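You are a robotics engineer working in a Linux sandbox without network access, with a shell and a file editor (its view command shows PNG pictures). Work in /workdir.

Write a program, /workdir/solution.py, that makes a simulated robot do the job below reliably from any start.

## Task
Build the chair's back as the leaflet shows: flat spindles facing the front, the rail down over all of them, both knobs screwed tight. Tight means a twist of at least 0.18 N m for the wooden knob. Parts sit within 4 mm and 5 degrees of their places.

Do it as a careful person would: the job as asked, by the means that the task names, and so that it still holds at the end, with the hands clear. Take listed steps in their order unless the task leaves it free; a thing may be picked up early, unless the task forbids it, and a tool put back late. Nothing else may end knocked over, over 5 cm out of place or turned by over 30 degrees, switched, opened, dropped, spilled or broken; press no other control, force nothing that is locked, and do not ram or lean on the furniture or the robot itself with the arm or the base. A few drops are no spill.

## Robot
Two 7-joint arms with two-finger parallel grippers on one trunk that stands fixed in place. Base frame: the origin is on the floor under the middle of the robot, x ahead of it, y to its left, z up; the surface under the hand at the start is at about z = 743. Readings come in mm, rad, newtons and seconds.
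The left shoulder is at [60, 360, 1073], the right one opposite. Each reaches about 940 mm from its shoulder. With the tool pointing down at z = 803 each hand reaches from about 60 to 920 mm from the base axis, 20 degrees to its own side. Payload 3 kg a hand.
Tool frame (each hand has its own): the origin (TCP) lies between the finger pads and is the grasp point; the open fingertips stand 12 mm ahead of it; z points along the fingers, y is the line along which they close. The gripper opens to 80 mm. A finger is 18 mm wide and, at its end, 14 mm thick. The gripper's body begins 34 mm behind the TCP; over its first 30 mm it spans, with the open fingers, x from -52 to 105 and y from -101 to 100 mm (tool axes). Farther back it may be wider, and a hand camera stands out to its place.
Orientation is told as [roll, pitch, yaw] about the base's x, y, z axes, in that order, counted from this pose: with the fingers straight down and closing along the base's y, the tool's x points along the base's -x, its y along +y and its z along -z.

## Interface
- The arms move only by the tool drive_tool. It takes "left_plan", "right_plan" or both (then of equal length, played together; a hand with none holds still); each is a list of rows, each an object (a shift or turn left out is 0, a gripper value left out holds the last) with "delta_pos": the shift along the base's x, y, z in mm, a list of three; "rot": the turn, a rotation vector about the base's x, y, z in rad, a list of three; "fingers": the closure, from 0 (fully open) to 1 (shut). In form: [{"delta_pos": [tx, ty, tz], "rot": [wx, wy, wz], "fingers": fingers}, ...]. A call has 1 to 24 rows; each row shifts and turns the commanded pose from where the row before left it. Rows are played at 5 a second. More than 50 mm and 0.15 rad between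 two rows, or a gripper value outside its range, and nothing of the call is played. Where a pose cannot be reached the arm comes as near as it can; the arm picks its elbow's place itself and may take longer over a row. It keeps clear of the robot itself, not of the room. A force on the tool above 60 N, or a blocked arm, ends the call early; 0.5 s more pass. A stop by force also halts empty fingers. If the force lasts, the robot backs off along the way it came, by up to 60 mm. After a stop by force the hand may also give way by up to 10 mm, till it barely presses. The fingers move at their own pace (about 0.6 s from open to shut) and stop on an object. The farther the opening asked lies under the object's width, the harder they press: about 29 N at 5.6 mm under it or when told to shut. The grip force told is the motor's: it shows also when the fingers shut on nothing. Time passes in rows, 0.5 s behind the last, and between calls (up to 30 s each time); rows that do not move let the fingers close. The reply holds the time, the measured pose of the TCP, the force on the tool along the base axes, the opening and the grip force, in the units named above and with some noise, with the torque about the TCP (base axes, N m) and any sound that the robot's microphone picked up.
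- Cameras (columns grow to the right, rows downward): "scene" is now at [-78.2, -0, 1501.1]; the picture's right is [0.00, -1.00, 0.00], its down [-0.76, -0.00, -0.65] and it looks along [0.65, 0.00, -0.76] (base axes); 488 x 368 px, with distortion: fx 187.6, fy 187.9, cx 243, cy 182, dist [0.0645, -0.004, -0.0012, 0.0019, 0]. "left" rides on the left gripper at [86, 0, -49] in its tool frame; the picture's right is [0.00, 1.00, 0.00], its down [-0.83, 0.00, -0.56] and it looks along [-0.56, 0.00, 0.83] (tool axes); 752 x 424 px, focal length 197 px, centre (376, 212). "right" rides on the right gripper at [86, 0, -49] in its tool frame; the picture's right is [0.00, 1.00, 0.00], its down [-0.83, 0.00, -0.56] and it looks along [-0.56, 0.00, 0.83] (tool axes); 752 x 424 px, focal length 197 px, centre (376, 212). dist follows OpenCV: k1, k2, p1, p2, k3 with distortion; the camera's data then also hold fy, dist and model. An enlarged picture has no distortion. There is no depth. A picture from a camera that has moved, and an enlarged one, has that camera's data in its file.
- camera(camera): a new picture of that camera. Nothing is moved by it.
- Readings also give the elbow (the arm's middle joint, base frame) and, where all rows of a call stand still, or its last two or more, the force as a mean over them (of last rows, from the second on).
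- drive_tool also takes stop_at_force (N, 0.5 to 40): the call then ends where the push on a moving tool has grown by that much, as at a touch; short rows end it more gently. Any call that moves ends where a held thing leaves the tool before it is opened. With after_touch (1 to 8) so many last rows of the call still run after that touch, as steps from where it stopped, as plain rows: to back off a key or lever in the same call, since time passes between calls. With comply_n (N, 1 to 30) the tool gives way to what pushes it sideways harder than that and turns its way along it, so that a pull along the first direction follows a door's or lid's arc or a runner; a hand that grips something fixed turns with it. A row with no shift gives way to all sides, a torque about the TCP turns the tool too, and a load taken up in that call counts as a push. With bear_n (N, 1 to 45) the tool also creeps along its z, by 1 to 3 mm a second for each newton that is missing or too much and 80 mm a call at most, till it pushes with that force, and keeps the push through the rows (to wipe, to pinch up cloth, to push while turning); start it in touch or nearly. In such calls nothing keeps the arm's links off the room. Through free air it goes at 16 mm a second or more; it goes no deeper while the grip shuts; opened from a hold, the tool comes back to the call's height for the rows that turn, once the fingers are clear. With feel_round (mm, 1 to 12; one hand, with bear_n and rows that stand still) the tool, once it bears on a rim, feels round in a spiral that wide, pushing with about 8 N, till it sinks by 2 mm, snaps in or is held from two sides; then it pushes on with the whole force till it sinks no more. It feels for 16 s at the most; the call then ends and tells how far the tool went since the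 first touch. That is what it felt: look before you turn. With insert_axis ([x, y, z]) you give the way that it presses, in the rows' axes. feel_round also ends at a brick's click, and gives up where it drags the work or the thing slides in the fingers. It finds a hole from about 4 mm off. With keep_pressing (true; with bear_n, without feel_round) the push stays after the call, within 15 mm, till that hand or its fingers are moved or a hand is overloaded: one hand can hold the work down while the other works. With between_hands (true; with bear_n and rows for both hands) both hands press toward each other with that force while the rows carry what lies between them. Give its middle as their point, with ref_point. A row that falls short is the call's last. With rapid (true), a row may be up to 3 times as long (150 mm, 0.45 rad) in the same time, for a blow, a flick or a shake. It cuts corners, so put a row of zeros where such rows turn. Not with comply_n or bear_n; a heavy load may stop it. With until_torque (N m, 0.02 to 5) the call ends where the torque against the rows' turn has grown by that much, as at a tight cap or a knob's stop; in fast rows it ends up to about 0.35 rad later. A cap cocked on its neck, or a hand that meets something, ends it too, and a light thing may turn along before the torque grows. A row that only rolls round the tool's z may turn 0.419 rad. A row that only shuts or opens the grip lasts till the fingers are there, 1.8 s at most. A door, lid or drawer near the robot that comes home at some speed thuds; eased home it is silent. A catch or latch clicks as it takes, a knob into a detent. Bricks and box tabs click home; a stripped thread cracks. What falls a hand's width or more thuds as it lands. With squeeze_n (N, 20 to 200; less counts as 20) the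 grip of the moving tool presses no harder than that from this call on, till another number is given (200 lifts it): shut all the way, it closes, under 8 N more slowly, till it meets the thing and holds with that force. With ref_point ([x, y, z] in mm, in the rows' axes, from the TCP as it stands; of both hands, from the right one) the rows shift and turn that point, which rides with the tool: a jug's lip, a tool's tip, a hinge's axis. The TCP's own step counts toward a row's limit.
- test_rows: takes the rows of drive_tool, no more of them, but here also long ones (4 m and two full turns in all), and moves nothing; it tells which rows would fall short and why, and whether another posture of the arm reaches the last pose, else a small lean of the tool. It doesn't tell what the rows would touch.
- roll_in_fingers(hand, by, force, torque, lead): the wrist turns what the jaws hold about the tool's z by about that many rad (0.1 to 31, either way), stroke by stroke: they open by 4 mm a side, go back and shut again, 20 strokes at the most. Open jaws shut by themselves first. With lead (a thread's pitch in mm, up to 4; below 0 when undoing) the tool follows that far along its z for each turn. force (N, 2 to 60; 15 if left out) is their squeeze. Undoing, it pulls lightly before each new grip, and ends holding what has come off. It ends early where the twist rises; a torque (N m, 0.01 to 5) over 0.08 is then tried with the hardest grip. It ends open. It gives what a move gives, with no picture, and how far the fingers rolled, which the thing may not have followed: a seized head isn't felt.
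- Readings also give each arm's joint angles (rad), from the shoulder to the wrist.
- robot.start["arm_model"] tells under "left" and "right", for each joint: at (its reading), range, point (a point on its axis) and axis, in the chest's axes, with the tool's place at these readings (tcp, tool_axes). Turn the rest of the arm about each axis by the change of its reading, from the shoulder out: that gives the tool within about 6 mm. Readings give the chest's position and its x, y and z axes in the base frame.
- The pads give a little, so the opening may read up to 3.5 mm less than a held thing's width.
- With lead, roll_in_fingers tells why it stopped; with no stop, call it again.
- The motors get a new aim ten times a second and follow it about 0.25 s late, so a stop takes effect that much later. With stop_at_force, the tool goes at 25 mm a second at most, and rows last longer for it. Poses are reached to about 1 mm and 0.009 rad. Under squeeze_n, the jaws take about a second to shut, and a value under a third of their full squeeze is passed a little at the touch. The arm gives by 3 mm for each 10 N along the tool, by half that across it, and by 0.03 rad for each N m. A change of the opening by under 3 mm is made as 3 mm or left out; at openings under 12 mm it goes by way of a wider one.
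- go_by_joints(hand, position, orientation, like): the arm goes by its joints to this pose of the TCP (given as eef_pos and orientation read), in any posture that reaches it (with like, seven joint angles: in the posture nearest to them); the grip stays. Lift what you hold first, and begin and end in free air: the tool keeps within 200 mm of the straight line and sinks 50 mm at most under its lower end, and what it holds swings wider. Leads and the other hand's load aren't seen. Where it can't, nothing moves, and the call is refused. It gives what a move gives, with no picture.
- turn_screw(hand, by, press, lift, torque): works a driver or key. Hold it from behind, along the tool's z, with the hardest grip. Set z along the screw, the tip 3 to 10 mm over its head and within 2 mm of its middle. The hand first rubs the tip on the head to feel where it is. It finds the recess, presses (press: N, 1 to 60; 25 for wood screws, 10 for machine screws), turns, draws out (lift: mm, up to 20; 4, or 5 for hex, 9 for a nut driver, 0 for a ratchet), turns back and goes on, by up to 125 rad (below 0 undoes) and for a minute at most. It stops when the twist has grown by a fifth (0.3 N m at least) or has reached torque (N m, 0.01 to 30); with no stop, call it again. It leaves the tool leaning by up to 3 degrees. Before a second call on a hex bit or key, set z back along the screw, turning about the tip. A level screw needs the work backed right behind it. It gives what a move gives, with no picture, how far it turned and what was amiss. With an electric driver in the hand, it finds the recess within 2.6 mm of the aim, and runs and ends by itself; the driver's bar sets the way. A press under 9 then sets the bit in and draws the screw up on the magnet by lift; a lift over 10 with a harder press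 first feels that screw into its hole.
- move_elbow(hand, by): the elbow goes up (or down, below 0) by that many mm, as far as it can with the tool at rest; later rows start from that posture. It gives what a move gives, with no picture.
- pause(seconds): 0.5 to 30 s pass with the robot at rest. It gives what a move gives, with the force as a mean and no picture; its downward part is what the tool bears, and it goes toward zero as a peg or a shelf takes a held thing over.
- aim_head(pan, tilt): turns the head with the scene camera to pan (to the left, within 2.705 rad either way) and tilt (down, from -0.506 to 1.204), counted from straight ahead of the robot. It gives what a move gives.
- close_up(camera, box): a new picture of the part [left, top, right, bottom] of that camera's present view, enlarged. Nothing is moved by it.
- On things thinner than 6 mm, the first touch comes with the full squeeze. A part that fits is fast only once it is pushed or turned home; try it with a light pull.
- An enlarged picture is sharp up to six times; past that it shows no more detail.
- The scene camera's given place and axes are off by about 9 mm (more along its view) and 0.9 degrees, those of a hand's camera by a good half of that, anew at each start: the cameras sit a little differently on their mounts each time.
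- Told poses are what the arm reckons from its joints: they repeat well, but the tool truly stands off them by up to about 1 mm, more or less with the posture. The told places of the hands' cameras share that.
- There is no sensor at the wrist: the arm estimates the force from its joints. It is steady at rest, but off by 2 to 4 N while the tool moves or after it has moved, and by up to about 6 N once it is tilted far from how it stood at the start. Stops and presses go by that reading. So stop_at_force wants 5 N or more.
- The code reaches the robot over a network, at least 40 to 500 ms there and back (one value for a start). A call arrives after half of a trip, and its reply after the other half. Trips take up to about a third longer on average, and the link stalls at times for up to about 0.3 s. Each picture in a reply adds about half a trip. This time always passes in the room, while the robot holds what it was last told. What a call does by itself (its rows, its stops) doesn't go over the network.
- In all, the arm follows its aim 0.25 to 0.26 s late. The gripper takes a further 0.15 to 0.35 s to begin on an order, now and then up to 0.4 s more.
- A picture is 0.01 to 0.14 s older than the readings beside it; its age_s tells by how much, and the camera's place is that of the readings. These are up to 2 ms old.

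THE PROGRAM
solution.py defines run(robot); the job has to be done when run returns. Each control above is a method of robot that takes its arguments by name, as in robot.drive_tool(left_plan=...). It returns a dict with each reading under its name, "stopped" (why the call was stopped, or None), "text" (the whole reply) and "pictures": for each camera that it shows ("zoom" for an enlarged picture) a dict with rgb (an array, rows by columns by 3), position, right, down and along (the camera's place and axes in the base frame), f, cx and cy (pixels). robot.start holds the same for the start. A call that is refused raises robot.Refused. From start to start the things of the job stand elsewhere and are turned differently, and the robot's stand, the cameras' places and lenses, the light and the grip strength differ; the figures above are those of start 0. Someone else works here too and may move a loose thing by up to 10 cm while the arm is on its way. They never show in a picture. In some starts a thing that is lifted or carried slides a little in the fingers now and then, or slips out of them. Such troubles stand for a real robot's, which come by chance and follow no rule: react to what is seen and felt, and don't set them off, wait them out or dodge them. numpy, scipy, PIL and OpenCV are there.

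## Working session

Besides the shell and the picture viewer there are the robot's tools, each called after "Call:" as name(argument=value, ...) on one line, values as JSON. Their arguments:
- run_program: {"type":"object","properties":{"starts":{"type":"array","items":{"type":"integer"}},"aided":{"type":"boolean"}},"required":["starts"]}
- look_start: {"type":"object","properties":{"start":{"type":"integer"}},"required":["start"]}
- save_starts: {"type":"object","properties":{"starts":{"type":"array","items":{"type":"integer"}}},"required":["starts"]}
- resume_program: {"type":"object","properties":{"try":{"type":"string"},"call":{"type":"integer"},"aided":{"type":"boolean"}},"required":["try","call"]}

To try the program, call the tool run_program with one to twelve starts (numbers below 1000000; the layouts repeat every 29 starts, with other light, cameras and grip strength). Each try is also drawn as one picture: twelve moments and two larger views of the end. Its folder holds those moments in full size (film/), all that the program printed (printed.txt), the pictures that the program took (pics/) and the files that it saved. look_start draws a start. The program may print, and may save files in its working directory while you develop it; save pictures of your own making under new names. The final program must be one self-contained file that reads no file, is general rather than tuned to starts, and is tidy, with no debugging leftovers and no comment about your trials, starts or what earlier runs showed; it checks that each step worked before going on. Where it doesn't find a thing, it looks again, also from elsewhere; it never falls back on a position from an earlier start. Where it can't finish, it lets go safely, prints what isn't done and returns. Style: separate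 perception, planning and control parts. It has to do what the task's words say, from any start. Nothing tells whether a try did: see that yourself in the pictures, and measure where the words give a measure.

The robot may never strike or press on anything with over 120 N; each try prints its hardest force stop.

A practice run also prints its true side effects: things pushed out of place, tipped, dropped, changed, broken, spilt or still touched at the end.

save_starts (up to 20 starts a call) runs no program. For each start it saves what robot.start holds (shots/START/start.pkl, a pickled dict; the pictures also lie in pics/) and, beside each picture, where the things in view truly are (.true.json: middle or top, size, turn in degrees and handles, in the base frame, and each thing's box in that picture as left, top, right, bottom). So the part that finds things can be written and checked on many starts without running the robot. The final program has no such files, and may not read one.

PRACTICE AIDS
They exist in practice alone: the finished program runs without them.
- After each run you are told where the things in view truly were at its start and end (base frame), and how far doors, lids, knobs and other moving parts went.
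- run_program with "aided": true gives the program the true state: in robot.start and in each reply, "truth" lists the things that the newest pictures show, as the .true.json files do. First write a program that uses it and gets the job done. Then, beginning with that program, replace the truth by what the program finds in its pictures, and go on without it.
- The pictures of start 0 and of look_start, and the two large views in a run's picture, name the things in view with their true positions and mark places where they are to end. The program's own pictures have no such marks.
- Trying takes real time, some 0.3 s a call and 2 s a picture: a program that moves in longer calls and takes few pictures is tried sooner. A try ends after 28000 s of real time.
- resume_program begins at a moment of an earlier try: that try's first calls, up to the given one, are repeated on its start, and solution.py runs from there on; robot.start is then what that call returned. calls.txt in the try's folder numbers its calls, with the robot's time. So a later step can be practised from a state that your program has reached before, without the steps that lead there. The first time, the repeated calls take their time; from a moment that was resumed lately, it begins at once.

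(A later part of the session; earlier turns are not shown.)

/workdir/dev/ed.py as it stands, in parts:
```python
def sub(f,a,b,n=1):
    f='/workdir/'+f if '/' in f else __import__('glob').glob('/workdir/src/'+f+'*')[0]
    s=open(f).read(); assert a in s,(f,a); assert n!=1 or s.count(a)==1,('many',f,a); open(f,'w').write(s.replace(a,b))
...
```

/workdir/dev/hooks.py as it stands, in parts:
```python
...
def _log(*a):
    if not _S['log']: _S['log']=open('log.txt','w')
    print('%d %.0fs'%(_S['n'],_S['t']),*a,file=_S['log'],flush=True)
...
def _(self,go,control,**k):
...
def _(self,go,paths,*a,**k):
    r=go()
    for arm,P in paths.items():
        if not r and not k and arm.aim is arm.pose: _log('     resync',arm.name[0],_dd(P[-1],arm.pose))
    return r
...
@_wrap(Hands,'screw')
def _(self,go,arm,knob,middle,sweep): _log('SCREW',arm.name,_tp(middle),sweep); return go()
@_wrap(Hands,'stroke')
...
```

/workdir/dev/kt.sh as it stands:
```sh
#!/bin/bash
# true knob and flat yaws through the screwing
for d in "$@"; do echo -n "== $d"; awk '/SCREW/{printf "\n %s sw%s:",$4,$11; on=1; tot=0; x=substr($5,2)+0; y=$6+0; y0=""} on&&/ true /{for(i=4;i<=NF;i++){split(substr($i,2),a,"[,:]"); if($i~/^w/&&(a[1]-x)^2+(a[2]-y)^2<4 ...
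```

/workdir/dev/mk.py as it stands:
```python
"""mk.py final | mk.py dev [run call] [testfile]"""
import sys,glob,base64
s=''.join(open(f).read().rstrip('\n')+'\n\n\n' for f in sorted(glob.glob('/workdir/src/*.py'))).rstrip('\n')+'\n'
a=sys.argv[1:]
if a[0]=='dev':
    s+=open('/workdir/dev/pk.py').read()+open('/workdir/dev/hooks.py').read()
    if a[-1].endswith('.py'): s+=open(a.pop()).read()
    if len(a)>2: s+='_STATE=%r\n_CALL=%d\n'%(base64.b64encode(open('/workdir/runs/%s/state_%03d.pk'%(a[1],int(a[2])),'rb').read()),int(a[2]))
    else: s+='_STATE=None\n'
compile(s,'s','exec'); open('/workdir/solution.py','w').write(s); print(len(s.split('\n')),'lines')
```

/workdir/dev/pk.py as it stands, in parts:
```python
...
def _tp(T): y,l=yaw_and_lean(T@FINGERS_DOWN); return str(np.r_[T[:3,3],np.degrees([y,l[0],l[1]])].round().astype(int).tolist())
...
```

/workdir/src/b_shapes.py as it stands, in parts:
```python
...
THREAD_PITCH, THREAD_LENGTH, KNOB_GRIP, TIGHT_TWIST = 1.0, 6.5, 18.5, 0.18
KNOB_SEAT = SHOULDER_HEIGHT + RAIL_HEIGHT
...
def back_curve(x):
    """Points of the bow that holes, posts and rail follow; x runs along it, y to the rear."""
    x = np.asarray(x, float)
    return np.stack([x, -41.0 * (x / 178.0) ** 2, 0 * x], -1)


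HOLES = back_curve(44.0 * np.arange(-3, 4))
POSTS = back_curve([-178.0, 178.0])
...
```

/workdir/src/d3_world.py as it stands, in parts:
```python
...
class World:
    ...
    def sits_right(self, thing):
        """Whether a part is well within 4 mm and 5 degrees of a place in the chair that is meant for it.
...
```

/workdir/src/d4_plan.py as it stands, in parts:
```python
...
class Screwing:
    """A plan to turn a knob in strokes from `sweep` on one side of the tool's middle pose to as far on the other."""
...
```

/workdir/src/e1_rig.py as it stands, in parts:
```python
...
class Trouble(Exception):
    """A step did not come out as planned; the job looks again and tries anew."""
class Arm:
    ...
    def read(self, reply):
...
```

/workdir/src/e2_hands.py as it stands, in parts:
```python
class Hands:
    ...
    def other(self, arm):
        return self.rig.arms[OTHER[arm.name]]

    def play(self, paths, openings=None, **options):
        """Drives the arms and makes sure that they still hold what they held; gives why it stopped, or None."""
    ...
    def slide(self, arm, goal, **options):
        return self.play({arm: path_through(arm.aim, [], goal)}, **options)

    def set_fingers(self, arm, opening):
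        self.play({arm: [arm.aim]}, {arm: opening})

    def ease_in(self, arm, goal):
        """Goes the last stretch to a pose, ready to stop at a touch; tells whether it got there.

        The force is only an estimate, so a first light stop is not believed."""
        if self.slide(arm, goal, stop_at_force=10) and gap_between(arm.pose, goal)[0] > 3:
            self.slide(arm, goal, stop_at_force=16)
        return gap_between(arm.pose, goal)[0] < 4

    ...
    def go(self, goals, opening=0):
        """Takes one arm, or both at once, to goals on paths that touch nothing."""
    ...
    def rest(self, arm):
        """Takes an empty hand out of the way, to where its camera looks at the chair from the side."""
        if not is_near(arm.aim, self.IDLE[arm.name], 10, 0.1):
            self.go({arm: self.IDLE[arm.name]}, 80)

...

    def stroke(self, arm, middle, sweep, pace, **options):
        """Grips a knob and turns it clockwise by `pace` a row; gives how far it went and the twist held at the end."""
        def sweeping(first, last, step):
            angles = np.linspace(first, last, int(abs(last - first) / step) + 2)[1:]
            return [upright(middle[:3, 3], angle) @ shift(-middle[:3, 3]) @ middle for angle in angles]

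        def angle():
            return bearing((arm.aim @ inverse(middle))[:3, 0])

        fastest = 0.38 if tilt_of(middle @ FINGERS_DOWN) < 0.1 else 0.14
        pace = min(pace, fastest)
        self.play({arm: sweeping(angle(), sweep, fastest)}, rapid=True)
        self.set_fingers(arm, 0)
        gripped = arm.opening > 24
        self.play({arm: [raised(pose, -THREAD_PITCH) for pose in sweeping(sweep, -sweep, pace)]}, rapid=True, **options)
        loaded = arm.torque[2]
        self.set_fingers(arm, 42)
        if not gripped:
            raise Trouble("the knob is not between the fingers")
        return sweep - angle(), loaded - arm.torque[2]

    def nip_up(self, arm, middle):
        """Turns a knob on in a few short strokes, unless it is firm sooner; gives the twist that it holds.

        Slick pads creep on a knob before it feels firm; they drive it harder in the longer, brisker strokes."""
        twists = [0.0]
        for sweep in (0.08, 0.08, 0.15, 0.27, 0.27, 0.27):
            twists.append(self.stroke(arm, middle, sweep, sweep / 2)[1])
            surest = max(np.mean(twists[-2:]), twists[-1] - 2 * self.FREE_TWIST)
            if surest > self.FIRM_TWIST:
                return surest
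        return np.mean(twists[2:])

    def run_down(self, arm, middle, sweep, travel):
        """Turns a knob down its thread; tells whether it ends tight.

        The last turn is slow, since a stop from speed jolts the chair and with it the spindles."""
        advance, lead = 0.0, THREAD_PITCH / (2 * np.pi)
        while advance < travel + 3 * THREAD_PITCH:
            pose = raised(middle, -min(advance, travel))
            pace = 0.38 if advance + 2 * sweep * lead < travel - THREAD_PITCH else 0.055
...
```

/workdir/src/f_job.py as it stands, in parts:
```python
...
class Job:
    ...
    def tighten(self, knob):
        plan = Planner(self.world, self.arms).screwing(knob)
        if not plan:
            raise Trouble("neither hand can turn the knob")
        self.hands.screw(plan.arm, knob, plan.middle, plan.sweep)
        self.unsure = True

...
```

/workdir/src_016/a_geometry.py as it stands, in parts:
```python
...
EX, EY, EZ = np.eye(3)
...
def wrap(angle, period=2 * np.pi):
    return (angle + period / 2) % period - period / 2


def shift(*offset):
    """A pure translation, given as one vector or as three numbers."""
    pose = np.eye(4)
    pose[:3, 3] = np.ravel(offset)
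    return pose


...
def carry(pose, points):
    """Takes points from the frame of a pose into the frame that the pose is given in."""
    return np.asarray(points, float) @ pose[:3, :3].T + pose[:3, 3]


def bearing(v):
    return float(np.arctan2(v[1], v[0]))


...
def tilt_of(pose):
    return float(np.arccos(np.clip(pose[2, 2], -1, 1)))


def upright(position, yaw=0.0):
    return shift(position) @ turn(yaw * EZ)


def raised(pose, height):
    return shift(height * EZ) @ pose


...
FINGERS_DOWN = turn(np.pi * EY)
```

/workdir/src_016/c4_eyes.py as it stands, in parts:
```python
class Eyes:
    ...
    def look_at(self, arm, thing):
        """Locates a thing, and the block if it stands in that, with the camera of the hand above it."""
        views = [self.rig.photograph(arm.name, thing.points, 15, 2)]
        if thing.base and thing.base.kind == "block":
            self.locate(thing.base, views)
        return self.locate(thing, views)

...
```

```bash
cd /workdir && cat src/d4_plan.py
```

```text
@dataclass
class Grasp:
    """The pose of a thing in the tool's frame, its width there, and the opening to come and go with.
    `swing` is how the thing turns, in its own frame, if the fingers shut on it at a slant."""
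    grip: np.ndarray
    width: float
    opening: float
    cost: float
    swing: np.ndarray

    @classmethod
    def of(cls, thing, tool, room, cost, swing=np.eye(4)):
        grip = inverse(tool) @ thing.pose
        width = width_between_pads(thing.kind, grip)
        return cls(grip, width, width + room, cost, swing)

    def tool_at(self, pose):
        return pose @ inverse(self.grip)

    def tool_to_take(self, thing):
        return self.tool_at(thing.pose @ self.swing)


def rail_grasps(rail):
    """Grasps across the rail, at or near its middle."""
    grasps = []
    for along, flip, pitch in itertools.product((0, 35, -35), (0, np.pi), (0, 0.15, -0.15, 0.3, -0.3, 0.45, -0.45)):
        centre = back_curve(along) + (RAIL_HEIGHT / 2 + 5) * EZ
        tool = tool_pose(centre, bearing(back_curve(along + 1) - back_curve(along - 1)) + flip, pitch)
        grasps.append(Grasp.of(rail, rail.pose @ tool, 24, 3 * abs(pitch) + abs(along) / 8))
    return grasps


def upright_grasps(thing):
    """Grasps on a knob, or on a spindle's tenon. A paddle's yaw shows best from a little off its edge."""
    centre = carry(thing.pose, (KNOB_GRIP if thing.kind == "knob" else 177) * EZ)
    return [Grasp.of(thing, tool_pose(centre, bearing(thing.pose[:3, 0]) + spin, pitch), 21,
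                     2.5 * abs(pitch) + (thing.kind == "flat") * (0.1 * np.cos(spin) ** 40 + 1.2 * np.sin(spin) ** 8))
            for spin in World.SPINS for pitch in (0, 0.28, -0.28, 0.55, -0.55)]


def lying_grasps(thing, ground):
    """Grasps across a knob or a spindle that lies, at several spots along it, with the fingertips on the ground."""
    spots = {"knob": [(16, 0)], "round": [(58, 0), (20, 0.7), (115, 0), (145, 0.3), (168, 0.7)],
             "flat": [(48, 0), (20, 0.7), (63, 0.3), (78, 0.8), (112, 0.8), (145, 1.2), (168, 0.5)]}[thing.kind]
    tips, grasps = ball_grid([-7, 7], [-8, 8], [12], 0), []
    for (along, cost), flip, pitch in itertools.product(spots, (0, np.pi), 0.155 * np.arange(-6, 7)):
        attitude = tool_pose(np.zeros(3), bearing(thing.pose[:3, 2]) + flip, pitch)
        centre = carry(thing.pose, along * EZ)
        centre[2] += max(0.0, -0.5 - ground.clearance(moved_balls(shift(centre) @ attitude, tips)))
        grasps.append(Grasp.of(thing, shift(centre) @ attitude, 12, cost + 1.5 * abs(pitch)))
        for slant in (0.7, -0.7) * (along in (20, 168)):
            swing = inverse(thing.pose) @ upright(centre, slant) @ shift(-centre) @ thing.pose
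            grasps.append(Grasp.of(thing, shift(centre) @ attitude, 28, cost + 1.5 * abs(pitch) + 1.5, swing))
    return grasps


def grasps_of(thing, ground=None):
    """The ways to take a thing from above as it now stands or lies."""
    if thing.kind == "rail":
        grasps = rail_grasps(thing)
    else:
        grasps = upright_grasps(thing) if thing.pose[2, 2] > 0.9 else lying_grasps(thing, ground)
    body = Obstacles(thing.shape.boxes, -np.inf)
    return [grasp for grasp in grasps if body.clearance(moved_balls(inverse(grasp.grip), PALM_BALLS)) > 3]


def width_between_pads(kind, grip):
    """How far the fingers stay apart when they shut on a thing that has this pose in the tool's frame."""
    if kind in ("rail", "knob"):
        return 30.0 if kind == "knob" else float(np.abs(grip[1, 1:3]) @ (RAIL_WIDTH, RAIL_HEIGHT))
    along = inverse(grip)[2, 3] + np.array([-7, 0, 7])
    across = abs(grip[1, 0]) > 0.7
    profile = ROUND_PROFILE if kind == "round" else [(60, 5.8), (126, 16.2 if across else 5.3), (154, 5.8), (155, 4.5)]
    return 2 * float(np.interp(along, *np.array(profile).T).max())


def rise_over(thing):
    """How far above its grasp the hand waits to look at a thing."""
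    if thing.state != "loose":
        return 50.0
    return {"rail": 170.0, "knob": 65.0}.get(thing.kind, 120.0)


def calibration_poses(centre):
    """Pairs of poses from which the hands' cameras see a point with their tools turned in different ways."""
    def pose(side, yaw, pitch, roll, height, back):
        y = centre[1] + 200 * side
        position = np.array([np.clip(centre[0] - back, 360, 600 if side * y > 20 else 480), y, height])
        heading = -side * min(-side * bearing(centre - position), 1.6)
        return tool_pose(position, heading + side * yaw, pitch, side * roll)

    ways = [(0, -0.25, 0, 1150, 100), (1.0, 0, 0, 1090, 100), (0, 0.5, 0, 1120, 40), (-1.2, 0, 0, 1090, 0),
            (-0.4, 0.1, 0.5, 1130, 60)]
    return [{name: pose(side, *way) for name, side in SIDE.items()} for way in ways]


@dataclass
class Transfer:
    """A plan to take a thing and bring it somewhere with one hand."""
    arm: object
    thing: Thing
    grasp: Grasp
    target: Target
    cost: float


@dataclass
class Screwing:
    """A plan to turn a knob in strokes from `sweep` on one side of the tool's middle pose to as far on the other."""
    arm: object
    middle: np.ndarray
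    sweep: float
    cost: float


@dataclass
class Dragging:
    """A plan to take the seat by a post, with the tool at `pose`, and to move that post by `offset`."""
    arm: object
    pose: np.ndarray
    offset: np.ndarray
    cost: float


def cost_of(plan):
    return plan.cost if plan else np.inf


def cheapest(plans):
    return min((plan for plan in plans if cost_of(plan) < np.inf), key=cost_of, default=None)


class Planner:
    """Chooses hands, grasps, places and paths for the world as it stands."""

    MAST = box((-200, -70, 0), (-40, 70, 1560), 30)
    MEETING_POINT = np.array([480.0, 0.0, 1110.0])
    GREATEST_TILT = 1.0

    def __init__(self, world, arms):
        self.world, self.arms = world, arms
        self.fixed = [self.MAST] + [rod(85, -330, 90, arm.kinematics.shoulder) for arm in arms.values()]
        self.routers, self.efforts, self.sequels = {}, {}, {}

    def obstacles(self, without):
        return Obstacles(self.world.boxes([without]) + self.fixed, self.world.table)

    def router(self, arm, opening, without):
        key = (arm.name, round(opening), id(without))
        if key not in self.routers:
            self.routers[key] = Router(arm.kinematics, self.obstacles(without), opening)
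        return self.routers[key]

    def pilot(self, arm, opening=0.0, alone=True):
        """A router for an arm with its load, past the things and, if it moves alone, past the other arm."""
        boxes = self.world.boxes([arm.held]) + self.fixed + alone * self.arms[OTHER[arm.name]].boxes()
        load = moved_balls(arm.grip, arm.held.shape.balls) if arm.held else None
        return Router(arm.kinematics, Obstacles(boxes, self.world.table), max(opening, arm.opening), load)

    def route(self, arm, goal, opening, alone=True):
        """Poses for rows that take an arm to a goal, well clear of everything if that can be."""
        router = self.pilot(arm, opening, alone)
        return router.route(arm.aim, arm.joints, goal, 16.0) or router.route(arm.aim, arm.joints, goal, 6.0)

    def crowding(self, arm, router, pose, state):
        """A quick cost for a tool pose: how close things are, how far the hand is twisted, and past failures."""
        key = (id(router), state, *np.rint(pose[:3] * (50, 50, 50, 0.5)).ravel())
        if key not in self.efforts:
            self.efforts[key] = np.inf
            if arm.kinematics.might_reach(pose) and tilt_of(pose @ FINGERS_DOWN) < self.GREATEST_TILT:
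                gap = min(router.hand_clearance(raised(pose, 12 * (state == "loose") + rise)) for rise in (0, 20, 45))
                gap = min(gap, router.obstacles.clearance(moved_balls(pose, PALM_BALLS)))
                twist = wrap(yaw_and_lean(pose @ FINGERS_DOWN)[0] - arm.kinematics.easy_heading(pose[:3, 3]))
                across = max(0.0, -SIDE[arm.name] * pose[1, 3]) / 300
                misses = sum(is_near(pose, missed, 25, 0.3) for missed in arm.missed)
                if gap >= 2:
                    self.efforts[key] = max(0.0, 11 - gap) / 5 + 0.06 * twist ** 2 + across + 1.5 * misses
        return self.efforts[key]

    def transfers(self, thing, targets, stand_in=None, holds=None):
        """Yields the ways to bring a thing to one of the targets, the best first.

        `targets` is a list, or a function that gives one for an arm and a grasp. `stand_in` is the thing
        as it would lie later. `holds` are arms, each with a grasp, that may count as holding it already."""
        source = stand_in or thing
        holds = holds or [(arm, arm.grasp) for arm in self.arms.values() if arm.held is source]
        queue, order = [], itertools.count()
        for arm, grasp in holds or itertools.product(self.arms.values(), grasps_of(source, self.obstacles(thing))):
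            router = self.router(arm, grasp.opening, thing)
            cost = 0 if holds else self.crowding(arm, router, grasp.tool_to_take(source), source.state)
            heapq.heappush(queue, (cost + grasp.cost, next(order), "reach the thing", arm, grasp, None))
        while queue and queue[0][0] < np.inf:
            cost, _, check, arm, grasp, target = heapq.heappop(queue)
            router = self.router(arm, grasp.opening, thing)
            take = grasp.tool_to_take(source)
            if check == "reach the thing":
                cost += 0 if holds else 2 * router.strain_above(take, rise_over(source))
                heapq.heappush(queue, (cost, next(order), "room at the target", arm, grasp, None))
            elif check == "room at the target":
                for target in targets(arm, grasp) if callable(targets) else targets:
                    put = grasp.tool_at(target.pose)
                    extra = target.cost + self.crowding(arm, router, put, target.state)
                    extra += 0.1 * (1 - put[:3, 0] @ take[:3, 0])
                    heapq.heappush(queue, (cost + extra, next(order), "reach the target", arm, grasp, target))
            elif check == "reach the target":
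                cost += 2 * router.strain_above(grasp.tool_at(target.pose), target.hover)
                heapq.heappush(queue, (cost, next(order), None, arm, grasp, target))
            else:
                yield Transfer(arm, thing, grasp, target, cost)

    def sequels_for(self, spindle, taker):
        """For each hold on a spindle's tenon, the best transfer of the spindle into a hole."""
        if (id(spindle), taker.name) not in self.sequels:
            targets = self.world.places_for(spindle) + self.world.stands_for(spindle)
            grasps = [grasp for grasp in grasps_of(Thing(spindle.kind, np.eye(4)))
                      if np.isclose(grasp.grip[1, 0], (0.5, 1.0)).any()]
            self.sequels[id(spindle), taker.name] = list(filter(None, (
                next(self.transfers(spindle, targets, holds=[(taker, grasp)]), None) for grasp in grasps)))
        return self.sequels[id(spindle), taker.name]

    def meetings(self, spindle, giver, grasp):
        """Poses in the air at which the other hand can take over, by its tenon, a spindle held by its shaft."""
        taker, giving = self.arms[OTHER[giver.name]], inverse(grasp.grip)
        hand = Obstacles(moved_boxes(giving, hand_boxes(grasp.opening) + [CAMERA_BOX]), -np.inf)
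        targets = []
        for sequel, spin in itertools.product(self.sequels_for(spindle, taker), (0, np.pi)):
            hold = replace(sequel.grasp, grip=sequel.grasp.grip @ turn(spin * EZ))
            router, taking = self.router(taker, hold.opening, spindle), inverse(hold.grip)
            if hand.clearance(moved_balls(taking, router.body)) < 30 or giving[:3, 2] @ taking[:3, 2] > 0.35:
                continue
            across, up = unit(SIDE[taker.name] * (giving - taking)[:3, 2]), -unit((giving + taking)[:3, 2])
            pair = shift((giving + taking)[:3, 3] / 2)
            pair[:3, :3] = np.c_[np.cross(across, up), across, up]
            for yaw in (0, 0.4, -0.4):
                pose = upright(self.MEETING_POINT, yaw) @ inverse(pair)
                cost = sequel.cost + abs(yaw) + self.crowding(taker, router, pose @ taking, "held")
                targets.append(Target(self.world.seat, inverse(self.world.seat.pose) @ pose, "held",
                                      cost=cost + 2 * router.strain(pose @ taking), next_hold=hold))
        return targets

    def direct(self, thing, stand_in=None):
        """The best transfer of a part to its place or, for a spindle that is not upright, to the other hand."""
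        source = stand_in or thing
        if thing.kind in SPINDLES and source.state != "standing" and not any(
                arm.held is source and arm.grip[2, 2] < -0.7 for arm in self.arms.values()):
            return next(self.transfers(thing, partial(self.meetings, thing), stand_in), None)
        return next(self.transfers(thing, self.world.places_for(thing), stand_in), None)

    def by_way_of(self, thing, targets):
        """The best transfer to one of some stopovers from which the thing can then go on."""
        found, tried = [], set()
        for first in self.transfers(thing, targets):
            if len(found) >= 5 or len(tried) >= 40:
                break
            if id(first.target) not in tried:
                tried.add(id(first.target))
                second = self.direct(thing, Thing(thing.kind, first.target.pose, first.target.state))
                if second:
                    found.append(replace(first, cost=first.cost + second.cost))
        return cheapest(found)

    def next_transfer(self, things):
        """The next transfer toward getting one of some like parts to its place; None if there is none."""
        options = [transfer for transfer in map(self.direct, things) if transfer]
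        for thing, stopovers in itertools.product(things, (self.world.stands_for, self.world.rests_for)):
            if not any(transfer.cost < 5 for transfer in options):
                options += filter(None, [self.by_way_of(thing, stopovers(thing))])
        return min(options, key=lambda transfer: transfer.cost - 3 * (transfer.thing.base in (None, self.world.seat)),
                   default=None)

    def setting_aside(self, thing):
        """A transfer of a held thing to any place where it is safe; None if there is none."""
        return next(self.transfers(thing, self.world.stands_for(thing) + self.world.rests_for(thing)), None)

    def screwing(self, knob):
        """The best way to turn a knob: the more upright the hand, the wider it may sweep. None if neither reaches."""
        centre = carry(knob.pose, KNOB_GRIP * EZ)
        for pitch, sweep in ((0, 1.9), (0, 1.2), (0.15, 0.9), (0.3, 0.8), (0.5, 0.7), (0.7, 0.55), (0.85, 0.4)):
            options = []
            for arm in self.arms.values():
                router = self.router(arm, 50, knob)
                heading = bearing(centre - arm.kinematics.shoulder) if pitch else arm.kinematics.easy_heading(centre)
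                poses = [tool_pose(centre, heading + share * sweep, pitch) for share in (0, -1, 1, -0.5, 0.5)]
                cost = 3 * pitch + max(self.crowding(arm, router, pose, "loose") for pose in poses)
                if cost < np.inf:
                    cost += 2 * max(router.strain_above(pose, 45) for pose in poses)
                options.append(Screwing(arm, poses[0], sweep, cost))
            if cheapest(options):
                return cheapest(options)
        return None

    def screwing_cost(self):
        """How hard it will be to turn both knobs with the seat where it is."""
        world = copy(self.world)
        rail, *knobs = (Thing(kind, world.seat.pose @ shift(origin)) for kind in ("rail", "knob")
                        for origin in PLACES[kind])
        world.things = [world.seat, rail]
        return sum(cost_of(Planner(world, self.arms).screwing(knob)) for knob in knobs)

    def dragging(self, place, offset):
        """The best way to drag the seat by the tenon of one post; None if neither hand can."""
        centre = carry(self.world.seat.pose, POSTS[place] + POST_GRIP * EZ)
        options = []
        for arm, pitch, spin in itertools.product(self.arms.values(), (0, 0.3, 0.6), World.SPINS[::2]):
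            router, pose = self.router(arm, 40, None), tool_pose(centre, spin, pitch)
            cost = pitch + self.crowding(arm, router, pose, "standing")
            if cost < cost_of(cheapest(options)):
                cost += 2 * max(router.strain_above(end, 50) for end in (pose, shift(offset) @ pose))
                options.append(Dragging(arm, pose, offset, cost))
        return cheapest(options)

    def making_room(self, things, transfer):
        """A short drag of the seat, if the transfer planned for one of some parts, or the turning of the knobs,
        is out of reach or nearly so without it; otherwise, or if no drag helps, None."""
        chosen, least = None, cost_of(transfer) + self.screwing_cost() - 2
        if least < 8:
            return None
        for place, offset in itertools.product(range(len(POSTS)), ring(World.SEAT_LEEWAY - 1, 0, 8)):
            world = self.world.after_dragging(place, offset)
            drag = world and self.dragging(place, offset)
            if drag:
                planner = Planner(world, self.arms)
                cost = drag.cost + planner.screwing_cost()
                if cost < least:
                    cost += min(cost_of(planner.direct(world.things[self.world.things.index(one)])) for one in things)
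                if cost < least:
                    chosen, least = drag, cost
        return chosen
```

```bash
cd /workdir && cat src/d2_route.py src/d3_world.py
```

```text
def tool_pose(position, yaw, pitch=0.0, roll=0.0):
    """The tool heading along `yaw`; a positive pitch swings the fingers forward from straight down."""
    return upright(position, yaw) @ turn([roll, -pitch, 0.0]) @ FINGERS_DOWN


def mirrored(x, y, z, yaw, pitch=0.0):
    """A pose of the left hand, and its mirror image for the right hand."""
    return {name: tool_pose((x, side * y, z), side * yaw, pitch) for name, side in SIDE.items()}


def path_through(start, vias, goal, laps=0, step=44.0, swing=0.135, sink=13.0):
    """Poses along straight legs, one for each row. The tool turns evenly on the longest leg, and sinks slowly."""
    (yaw0, lean0), (yaw1, lean1) = yaw_and_lean(start @ FINGERS_DOWN), yaw_and_lean(goal @ FINGERS_DOWN)
    yaw = wrap(yaw1 - yaw0) + 2 * np.pi * laps

    def attitude(share):
        return turn((yaw0 + share * yaw) * EZ) @ turn(lean0 + share * (lean1 - lean0)) @ FINGERS_DOWN

    rate = max(gap_between(attitude(t), attitude(t + 0.05))[1] / 0.05 for t in (0.0, 0.5, 0.95))
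    stops = np.array([start[:3, 3], *vias, goal[:3, 3]])
    legs = np.diff(stops, axis=0)
    turning = int(np.argmax(np.linalg.norm(legs[:, :2], axis=1)))
    poses = []
    for i, leg in enumerate(legs):
        count = int(np.ceil(max(np.linalg.norm(leg) / step, -leg[2] / sink, rate / swing * (i == turning), 1e-3)))
        for t in np.arange(1, count + 1) / count:
            poses.append(shift(stops[i] + t * leg) @ attitude(t if i == turning else float(i > turning)))
        if i < len(legs) - 1:
            poses.append(poses[-1])
    return poses


class Router:
    """Finds poses and paths on which one arm, with what it holds, touches nothing."""

    def __init__(self, kinematics, obstacles, opening, load=None):
        self.kinematics, self.obstacles = kinematics, obstacles
        self.body = np.vstack([PALM_BALLS, finger_balls(opening)] + ([] if load is None else [load]))
        self.strains = {}

    def hand_clearance(self, pose, enough=40.0):
        return self.obstacles.clearance(moved_balls(pose, self.body), enough)

    def arm_clearance(self, joints):
        return self.obstacles.clearance(self.kinematics.balls(joints))

    def postures(self, pose):
        """The postures, with the elbow upright, in which the arm can stand at a pose."""
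        chain = self.kinematics
        if not chain.might_reach(pose):
            return []
        found = []
        for laps in self.laps(chain.tool, chain.rest, pose):
            joints = chain.follow(path_through(chain.tool, [], pose, laps, 200.0, 0.5, 200.0), chain.rest, 1.0)
            if joints is not None and self.arm_clearance(joints[-1]) > 0:
                found.append(joints[-1])
        return found

    def strain(self, pose):
        """How awkward a pose is for the arm: 0 at ease, 1 or more at a limit or near a thing, infinite out of reach."""
        key = tuple(np.rint(pose[:3] * (50, 50, 50, 0.5)).ravel())
        if key not in self.strains:
            self.strains[key] = min((self.kinematics.strain(joints) + max(0.0, 2 - self.arm_clearance(joints) / 12)
                                     for joints in self.postures(pose)), default=np.inf)
        return self.strains[key]

    def strain_above(self, pose, height):
        """The strain of going straight down to a pose from a height above it."""
        strain = self.strain(pose)
        return strain if strain == np.inf else max(strain, self.strain(raised(pose, height)))

    def laps(self, start, joints, goal):
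        """Whole turns to add to the shortest turn so that the last joint may stay in its range."""
        chain = self.kinematics
        yaw = wrap(yaw_and_lean(goal @ FINGERS_DOWN)[0] - yaw_and_lean(start @ FINGERS_DOWN)[0])
        sweep = wrap(bearing(goal[:3, 3] - chain.shoulder) - bearing(start[:3, 3] - chain.shoulder))
        middle, half = (chain.high[6] + chain.low[6]) / 2, (chain.high[6] - chain.low[6]) / 2
        off = {laps: abs(joints[6] + np.sign(chain.axes[6, 2]) * (yaw + 2 * np.pi * laps - sweep) - middle)
               for laps in (0, -1, 1)}
        return [laps for laps in sorted(off, key=off.get) if off[laps] < half + 0.3]

    def is_free(self, start, poses, margin):
        """Whether the hand keeps its distance on a path; near both ends it may be as close as it is there."""
        ends = [(pose, min(self.hand_clearance(pose), margin) - 2.5) for pose in (start, poses[-1])]
        for i in sorted(range(len(poses)), key=lambda i: (i % 4, i)):
            needed = min(margin, *(base + 0.15 * np.linalg.norm(poses[i][:3, 3] - end[:3, 3]) for end, base in ends))
            if self.hand_clearance(poses[i]) < needed:
                return False
        return True

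    def posture_after(self, poses, joints):
        """The joint angles at the end of a path; None if the arm cannot follow it, or would touch something."""
        postures = self.kinematics.follow(poses, joints)
        least = min(0.0, self.arm_clearance(joints) - 3)
        return postures[-1] if postures and min(map(self.arm_clearance, postures)) > least else None

    def detours(self, position, other):
        """Via points near one end of a move: none, to the sides, and above it."""
        inward = unit((self.kinematics.shoulder - position) * (1, 1, 0))
        beyond = max(0.0, np.linalg.norm((self.kinematics.shoulder - position)[:2]) - 680)
        rises = sorted({40.0, 110.0, 220.0, 300.0, max(40.0, other[2] - position[2])})
        offsets = [rise * EZ for rise in rises] + list(ring(75.0, 12.0, 8))
        offsets += [rise * EZ + beyond * inward for rise in rises if beyond > 20]
        return [[]] + [[position + offset] for offset in offsets if position[2] + offset[2] < 1330]

    def route(self, start, joints, goal, margin):
        """The shortest free path that the arm can follow, as poses for rows; None if there is none."""
        if self.hand_clearance(goal) < -1 or not self.postures(goal):
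            return None
        a, b = start[:3, 3], goal[:3, 3]
        ways = [first + last for first in self.detours(a, b) for last in self.detours(b, a)]
        ways.sort(key=lambda vias: np.linalg.norm(np.diff([a, *vias, b], axis=0), axis=1).sum() + 30 * len(vias))
        for laps, vias in itertools.product(self.laps(start, joints, goal), ways):
            if self.is_free(start, path_through(start, vias, goal, laps, 14.0, 0.09), margin):
                poses = path_through(start, vias, goal, laps)
                if self.posture_after(poses, joints) is not None:
                    return poses
        return None

    def righting(self, pose, joints):
        """A pose at or above the given one where the arm has room to right its elbow, and the posture for that."""
        for spot in (raised(pose, rise) for rise in (0, 60, 150, 250, 350)):
            way = path_through(pose, [], spot, step=20.0)
            before = self.posture_after(way, joints)
            if before is None or not self.is_free(pose, way, 6.0):
                break
            for after in self.postures(spot):
                postures = np.linspace(before, after, 11)
                tools = [self.kinematics.forward(posture)[0] for posture in postures]
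                room = 5 + max(gap_between(tool, spot)[0] + 200 * gap_between(tool, spot)[1] for tool in tools) / 2
                free = all(self.hand_clearance(tool, room + 1) > room for tool in tools)
                if free and abs(after - before)[6] < np.pi and min(map(self.arm_clearance, postures)) > 0:
                    return spot, after
        return None


@dataclass
class Target:
    """Where to bring a thing, in the frame of its base. `depth` is how far it sinks into or over the base;
    `next_hold` is the grasp with which the other hand takes it over there."""
    base: Thing
    local: np.ndarray
    state: str
    place: int = None
    depth: float = 0.0
    cost: float = 0.0
    next_hold: object = None

    @property
    def pose(self):
        return self.base.pose @ self.local

    @property
    def hover(self):
        return self.depth + max(17.0, 0.7 * self.depth)

    def lookout(self, kind, grasp):
        """The pose from which the hand's camera sees both its load and the place; a knob would hide its stud."""
        return raised(grasp.tool_at(self.pose), self.hover) @ shift(-20 * EZ * (kind == "knob"))


class World:
    """What is known of the things on the table, and the places that are open to them."""

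    SPINS = np.arange(24) * np.pi / 12
    SEAT_LEEWAY = 44.0

    def __init__(self):
        self.seat, self.seat_home = None, None
        self.things = []
        self.table_top = np.zeros((0, 3))
        self.clutter = [box((150, -900, 0), (1300, 900, TABLE_HEIGHT + 250))]

    @property
    def table(self):
        return self.seat.pose[2, 3] - SEAT_THICKNESS if self.seat else TABLE_HEIGHT

    def every(self, kind, *states):
        return [thing for thing in self.things if thing.kind == kind and (not states or thing.state in states)]

    def next_kind(self):
        """The kind of part whose turn it is; None once all are in place."""
        return next((kind for kind, count in PARTS.items() if len(self.every(kind, "fitted", "tight")) < count), None)

    def missing(self):
        return [kind for kind, count in PARTS.items() for _ in range(count - len(self.every(kind)))]

    def move(self, thing, pose):
        """Gives a thing a new pose; what it bears goes along."""
        motion = pose @ inverse(thing.pose)
        for other in self.things:
            if other is thing or other.base is thing:
                other.pose = motion @ other.pose

    def after_dragging(self, place, offset):
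        """The world as it would be with the seat dragged by one post, and swung by the friction under it.

        None if the seat would touch something, near the table's edge or end too far from where it stood at first."""
        world = deepcopy(self)
        seat, post = world.seat, carry(self.seat.pose, POSTS[place])
        lever = (post - seat.middle) * (1, 1, 0)
        yaw = np.cross(lever, offset)[2] / (lever @ lever + 150 ** 2)
        world.move(seat, upright(post + offset, yaw) @ shift(-post) @ seat.pose)
        slab, top = (cv2.convexHull(points[:, :2].astype(np.float32)) for points in (seat.pieces()[0], self.table_top))
        loose = [thing for thing in world.things if seat not in (thing, thing.base) and thing.middle[2] < post[2]]
        for part in self.clutter + [part for thing in loose for part in thing.boxes()]:
            if cv2.intersectConvexConvex(slab, cv2.convexHull(box_corners(*part)[:, :2].astype(np.float32)))[0] > 0:
                return None
        borne = cv2.intersectConvexConvex(slab, top)[0] > 0.9 * cv2.contourArea(slab)
        return world if borne and np.linalg.norm(seat.middle - self.seat_home) < self.SEAT_LEEWAY else None

    def forget(self, thing):
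        self.things = [other for other in self.things if thing not in (other, other.base)]

    def boxes(self, without=()):
        things = [thing for thing in self.things if thing not in without]
        return self.clutter + [part for thing in things for part in thing.boxes()]

    def is_vacant(self, base, place, thing):
        kinds = SPINDLES if thing.kind in SPINDLES else (thing.kind,)
        return not any(other is not thing and other.kind in kinds and other.base is base and other.place == place
                       for other in self.things)

    def sits_right(self, thing):
        """Whether a part is well within 4 mm and 5 degrees of a place in the chair that is meant for it.

        What is down on the posts cannot be off to a side; if it seems so, the seat has shifted."""
        if thing.base is not self.seat or thing.state == "loose":
            return False
        if thing.kind in SPINDLES and HOLE_KINDS[thing.place] != thing.kind:
            return False
        offset = inverse(self.seat.pose @ shift(PLACES[thing.kind][thing.place])) @ thing.pose
        if thing.state == "tight":
            offset = raised(offset, THREAD_LENGTH)
        points = {"rail": POSTS, "knob": [0 * EZ]}.get(thing.kind, [0 * EZ, 188 * EZ])
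        leeway = 3.5 if thing.kind in SPINDLES else (16.0, 16.0, 3.5)
        askew = thing.kind == "flat" and abs(wrap(bearing(offset[:3, 0]), np.pi)) > np.radians(2.3)
        return np.linalg.norm((carry(offset, points) - points) / leeway, axis=1).max() < 1 and not askew

    def places_for(self, thing):
        """The places in the chair that a part could go to now."""
        if thing.kind != self.next_kind():
            return []
        targets = []
        for place, origin in enumerate(PLACES[thing.kind]):
            meant = thing.kind not in SPINDLES or HOLE_KINDS[place] == thing.kind
            if meant and self.is_vacant(self.seat, place, thing):
                depth = SPINDLE_DEPTH if thing.kind in SPINDLES else STUD_HEIGHT - origin[2]
                way = np.linalg.norm(carry(self.seat.pose, origin) - thing.pose[:3, 3])
                targets += [Target(self.seat, upright(origin, spin), "fitted", place, depth, way / 1000)
                            for spin in {"flat": (0, np.pi), "rail": (0,)}.get(thing.kind, self.SPINS)]
        return targets

    def stands_for(self, thing):
        """The holes in which a spindle could stand for a while."""
        return [Target(base, upright(foot, spin), "standing", place, -foot[2], 2.5 + (base is not self.seat))
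                for base in self.things for place, foot in enumerate(SOCKETS.get(base.kind, ()))
                if thing.kind in SPINDLES and self.is_vacant(base, place, thing) for spin in self.SPINS[::2]]

    def rests_for(self, thing):
        """Spots on the seat's top where a part could lie for a while."""
        around = Obstacles(self.boxes([thing]), self.table)
        ways = [WAYS_UP[thing.kind][0]] + [thing.pose[2, :3]] * (thing.kind in SPINDLES and thing.state == "loose")
        targets = []
        for up, x, y, spin in itertools.product(ways, (0, -110, 110), (-170, -260), self.SPINS[::2]):
            target = Target(self.seat, resting(thing.kind, up, (x, y, 0), spin), "loose", depth=15.0, cost=2.5)
            inner = (carry(target.local, thing.shape.balls[:, :3]) + (x, y, 0)) / 2
            borne = np.all(np.abs(inner[:, :2] - SEAT_MIDDLE[:2]) < (190, 160))
            if borne and around.clearance(moved_balls(raised(target.pose, 25), thing.shape.balls)) > 18:
                targets.append(target)
        return targets
```

```bash
cd /workdir && cat dev/ed.py && python3 - <<'E'
import sys; sys.path.insert(0,'dev')
from ed import *
sub('d4','''    """A plan to turn a knob in strokes from `sweep` on one side of the tool's middle pose to as far on the other."""
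    arm: object
    middle: np.ndarray
    sweep: float
''','''    """A plan to turn a knob in strokes from `sweep` on one side of the tool's middle pose to as far on the other.
    `astride` is the angle within the stroke, if any, at which the fingers can reach down on both sides of the rail."""
    arm: object
    middle: np.ndarray
    sweep: float
    astride: float
''')
sub('d4','''        centre = carry(knob.pose, KNOB_GRIP * EZ)
        for pitch, sweep in''','''        centre, seat = carry(knob.pose, KNOB_GRIP * EZ), self.world.seat.pose
        along_rail = bearing(seat[:3, 0]) + back_heading(carry(inverse(seat), centre)[0])
        for pitch, sweep in''')
sub('d4','''                options.append(Screwing(arm, poses[0], sweep, cost))''','''                astride = wrap(along_rail - heading, np.pi)
                options.append(Screwing(arm, poses[0], sweep, None if pitch or abs(astride) > sweep else astride, cost))''')
sub('d4','bearing(back_curve(along + 1) - back_curve(along - 1)) + flip','back_heading(along) + flip')
sub('b_','''HOLES = back_curve(''','''def back_heading(x):
    return bearing(back_curve(x + 1) - back_curve(x - 1))


HOLES = back_curve(''')
sub('f_','self.hands.screw(plan.arm, knob, plan.middle, plan.sweep)','self.hands.screw(knob, plan)')
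s=open('src/e2_hands.py').read()
i=s.index('    def stroke(')
s=s[:i]+'''    def stroke(self, arm, middle, sweep, pace, **options):
        """Grips a knob and turns it clockwise by `pace` a row; gives how far it went and the twist held at the end."""
        def angle():
            return bearing((arm.aim @ inverse(middle))[:3, 0])

        fastest = 0.38 if tilt_of(middle @ FINGERS_DOWN) < 0.1 else 0.14
        self.play({arm: sweeping(middle, angle(), sweep, fastest)}, rapid=True)
        self.set_fingers(arm, 0)
        gripped = arm.opening > 24
        turning = sweeping(raised(middle, -THREAD_PITCH), sweep, -sweep, min(pace, fastest))
        self.play({arm: turning}, rapid=True, **options)
        loaded = arm.torque[2]
        self.set_fingers(arm, 42)
        if not gripped:
            raise Trouble("the knob is not between the fingers")
        return sweep - angle(), loaded - arm.torque[2]

    def nip(self, arm, middle, sweeps):
        """Turns a knob on in a few short strokes, unless it is firm sooner; gives the twist that it holds."""
        twists = [0.0]
        for sweep in sweeps:
            twists.append(self.stroke(arm, middle, sweep, sweep / 2)[1])
            surest = max(np.mean(twists[-2:]), twists[-1] - 2 * self.FREE_TWIST)
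            if surest > self.FIRM_TWIST:
                return surest
        return np.mean(twists[2:])

    def nip_up(self, plan, middle):
        """Tightens a knob that seems to have come down on the rail; gives the twist that it holds.

        Slick pads creep on a knob before it feels firm. They drive it harder in longer, brisker strokes,
        and harder still with the knob deep between the fingers."""
        arm = plan.arm
        twist = self.nip(arm, middle, (0.08, 0.08, 0.15, 0.27, 0.27, 0.27))
        if self.FREE_TWIST / 2 < twist < self.FIRM_TWIST and plan.astride is not None:
            way = sweeping(middle, 0.0, plan.astride, 0.14)
            self.play({arm: way}, rapid=True)
            if self.ease_in(arm, raised(way[-1], -8.5)):
                twist = max(twist, self.nip(arm, raised(way[-1], -8.5), [0.1] * 5))
            self.slide(arm, way[-1])
        return twist

    def run_down(self, plan, middle, travel):
        """Turns a knob down its thread; tells whether it ends tight.

        The last turn is slow, since a stop from speed jolts the chair and with it the spindles."""
        sweep, advance, lead = plan.sweep, 0.0, THREAD_PITCH / (2 * np.pi)
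        while advance < travel + 3 * THREAD_PITCH:
            pose = raised(middle, -min(advance, travel))
            pace = 0.38 if advance + 2 * sweep * lead < travel - THREAD_PITCH else 0.055
            angle, twist = self.stroke(plan.arm, pose, sweep, pace, until_torque=0.3 + 0.25 * pace)
            advance += lead * (angle if angle > sweep else 2.0)
            if angle < 2 * sweep - 0.05 or twist > self.FIRM_TWIST or advance > travel + THREAD_PITCH / 2:
                enough = self.FREE_TWIST if advance > travel + THREAD_PITCH else self.FIRM_TWIST
                if self.nip_up(plan, pose) > enough:
                    return True
        return False

    def screw(self, knob, plan):
        """Screws a knob tight, and looks whether it is down on the rail."""
        arm = plan.arm
        self.rest(self.other(arm))
        self.go({arm: raised(plan.middle, 45)}, 42)
        if not self.eyes.look_at(arm, knob):
            raise Trouble("the knob is not on its stud")
        middle = shift(carry(knob.pose, KNOB_GRIP * EZ) - plan.middle[:3, 3]) @ plan.middle
        height = knob.pose[2, 3] - self.world.seat.pose[2, 3] - KNOB_SEAT
        travel = THREAD_LENGTH if height > THREAD_LENGTH - 2 else max(0.0, height - 1)
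        tight = self.ease_in(arm, middle) and self.run_down(plan, middle, travel)
        self.slide(arm, raised(arm.aim, 50))
        knob.pose, knob.state = raised(knob.pose, -travel), "tight"
        if not (self.eyes.look_at(arm, knob) and self.world.sits_right(knob) and tight):
            knob.state = "fitted"
            raise Trouble("the knob has not come tight")
'''
open('src/e2_hands.py','w').write(s)
sub('d2','''class Router:''','''def sweeping(pose, first, last, step):
    """Poses, one for each row, that turn the tool about the vertical through it from one angle to another."""
    angles = np.linspace(first, last, int(abs(last - first) / step) + 2)[1:]
    return [upright(pose[:3, 3], angle) @ shift(-pose[:3, 3]) @ pose for angle in angles]


class Router:''')
h=open('dev/hooks.py').read()
h=h.replace("def _(self,go,arm,knob,middle,sweep): _log('SCREW',arm.name,_tp(middle),sweep); return go()","def _(self,go,knob,p): _log('SCREW',p.arm.name,_tp(p.middle),p.sweep,p.astride); return go()")
open('dev/hooks.py','w').write(h)
E
python3 dev/mk.py dev 022_start4 269
```

```text
def sub(f,a,b,n=1):
    f='/workdir/'+f if '/' in f else __import__('glob').glob('/workdir/src/'+f+'*')[0]
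    s=open(f).read(); assert a in s,(f,a); assert n!=1 or s.count(a)==1,('many',f,a); open(f,'w').write(s.replace(a,b))
def between(f,a,b,new):
    f=__import__('glob').glob('/workdir/src/'+f+'*')[0]; s=open(f).read(); i=s.index(a); j=s.index(b,i) if b else len(s)
    open(f,'w').write(s[:i]+new+s[j:])
2461 lines
```

Call:
resume_program(try="022_start4", call=269, aided=true)

```text
start 4: the program ran to its end; ended at 779 s after 241 calls; force stops 0; side effects: none; picture: runs/024_start4/film.png
truly, at the start (base frame, mm): chair seat middle [467.0, -48.0, 854.0], turned -94.0 degrees; round spindle middle [317.0, -307.0, 841.0], turned -99.0 degrees; flat spindle middle [506.0, -336.0, 841.0], turned -123.0 degrees; round spindle middle [364.0, -314.0, 841.0], turned -99.0 degrees; flat spindle middle [554.0, -343.0, 841.0], turned -99.0 degrees; round spindle middle [412.0, -321.0, 841.0], turned -99.0 degrees; flat spindle middle [694.0, -346.0, 743.0], turned -5.0 degrees; round spindle middle [459.0, -328.0, 841.0], turned -99.0 degrees; top rail middle [567.0, 248.0, 755.0], turned -8.0 degrees; wooden knob middle [360.0, 364.0, 751.0], turned 165.0 degrees; wooden knob middle [595.0, 371.0, 751.0], turned -106.0 degrees; spindle block middle [459.0, -328.0, 754.0], turned -9.0 degrees; leaflet middle [898.0, 328.0, 870.0], turned -96.0 degrees
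truly, at the end (base frame, mm): chair seat middle [467.0, -46.0, 854.0], turned -94.0 degrees; round spindle middle [603.0, 77.0, 841.0], turned -79.0 degrees; flat spindle middle [617.0, -56.0, 841.0], turned -93.0 degrees; round spindle middle [617.0, -12.0, 841.0], turned -79.0 degrees; flat spindle middle [601.0, -143.0, 841.0], turned -94.0 degrees; round spindle middle [612.0, -99.0, 841.0], turned -94.0 degrees; flat spindle middle [613.0, 33.0, 841.0], turned 88.0 degrees; round spindle middle [586.0, -186.0, 841.0], turned -94.0 degrees; top rail middle [590.0, -54.0, 940.0], turned -94.0 degrees; wooden knob middle [565.0, -231.0, 972.0], turned -21.0 degrees; wooden knob middle [587.0, 125.0, 972.0], turned -133.0 degrees
The chair's back is built.
```

```bash
cd /workdir && sed -i 's/sw%s:",$4,$11/sw%s:",$4,$11/' dev/kt.sh; grep -E "SCREW|twist|true|stop" runs/024_start4/log.txt | awk '$1>=312 && $1<=370' | cut -c1-130 | sed -E 's/ +/ /g' | head -40; echo; grep -E "SCREW|twist|true|stop" runs/024_start4/log.txt | awk '$1>=445' | cut -c1-130| sed -E 's/ +/ /g'; grep SCREW runs/024_start4/log.txt
```

```text
312 466s true w587,124:12.0
313 473s true w587,124:-63.0
314 479s true w587,124:-114.0
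314 479s . rapi unti l[587,124,978,-172,0,0] z977.9 o29.2 F[1,-1,0] T-0.01 stopped in row 21 (left hand): the torque grew by 
315 481s twist 3.70/-0.09
319 486s twist 0.16/0.10
323 491s twist 0.16/0.16
327 496s twist 0.30/0.14
330 500s true w587,124:-118.0
331 502s twist 0.54/0.06
335 507s twist 0.54/-0.01
339 512s twist 0.54/0.10
341 514s . stop l[587,124,970,-69,0,0] z969.5 o42.3 F[0,1,1] T0.12 
344 518s true w587,124:-126.0
345 519s true w587,124:-127.0
345 519s twist 0.18/0.39
347 522s true w588,124:-127.0
348 524s true w588,124:-132.0
349 525s twist 0.20/0.54

445 700s twist 3.80/0.16
448 706s true w565,-231:-8.0
448 706s . rapi unti r[566,-231,976,159,0,0] z976.2 o29.2 F[0,-1,0] T-0.2 stopped in row 4 (right hand): the torque grew by t
449 707s twist 0.16/-0.15
453 713s twist 0.16/0.22
455 715s true f601,-143:-94.0
457 718s twist 0.16/0.30
461 722s twist 0.30/0.27
464 727s true w565,-231:-10.0
465 728s twist 0.54/0.20
469 733s twist 0.54/0.14
473 738s twist 0.54/0.19
475 740s . stop r[565,-231,968,62,0,0] z967.6 o42.3 F[1,0,-1] T0.05 
478 744s true w565,-231:-21.0
479 745s twist 0.19/0.55
269 0s SCREW left [587, 124, 984, -69, 0, 0] 1.9 0.0053270353828624994
396 584s SCREW right [566, -232, 983, 59, 0, 0] 1.9 0.04158858676607524
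```

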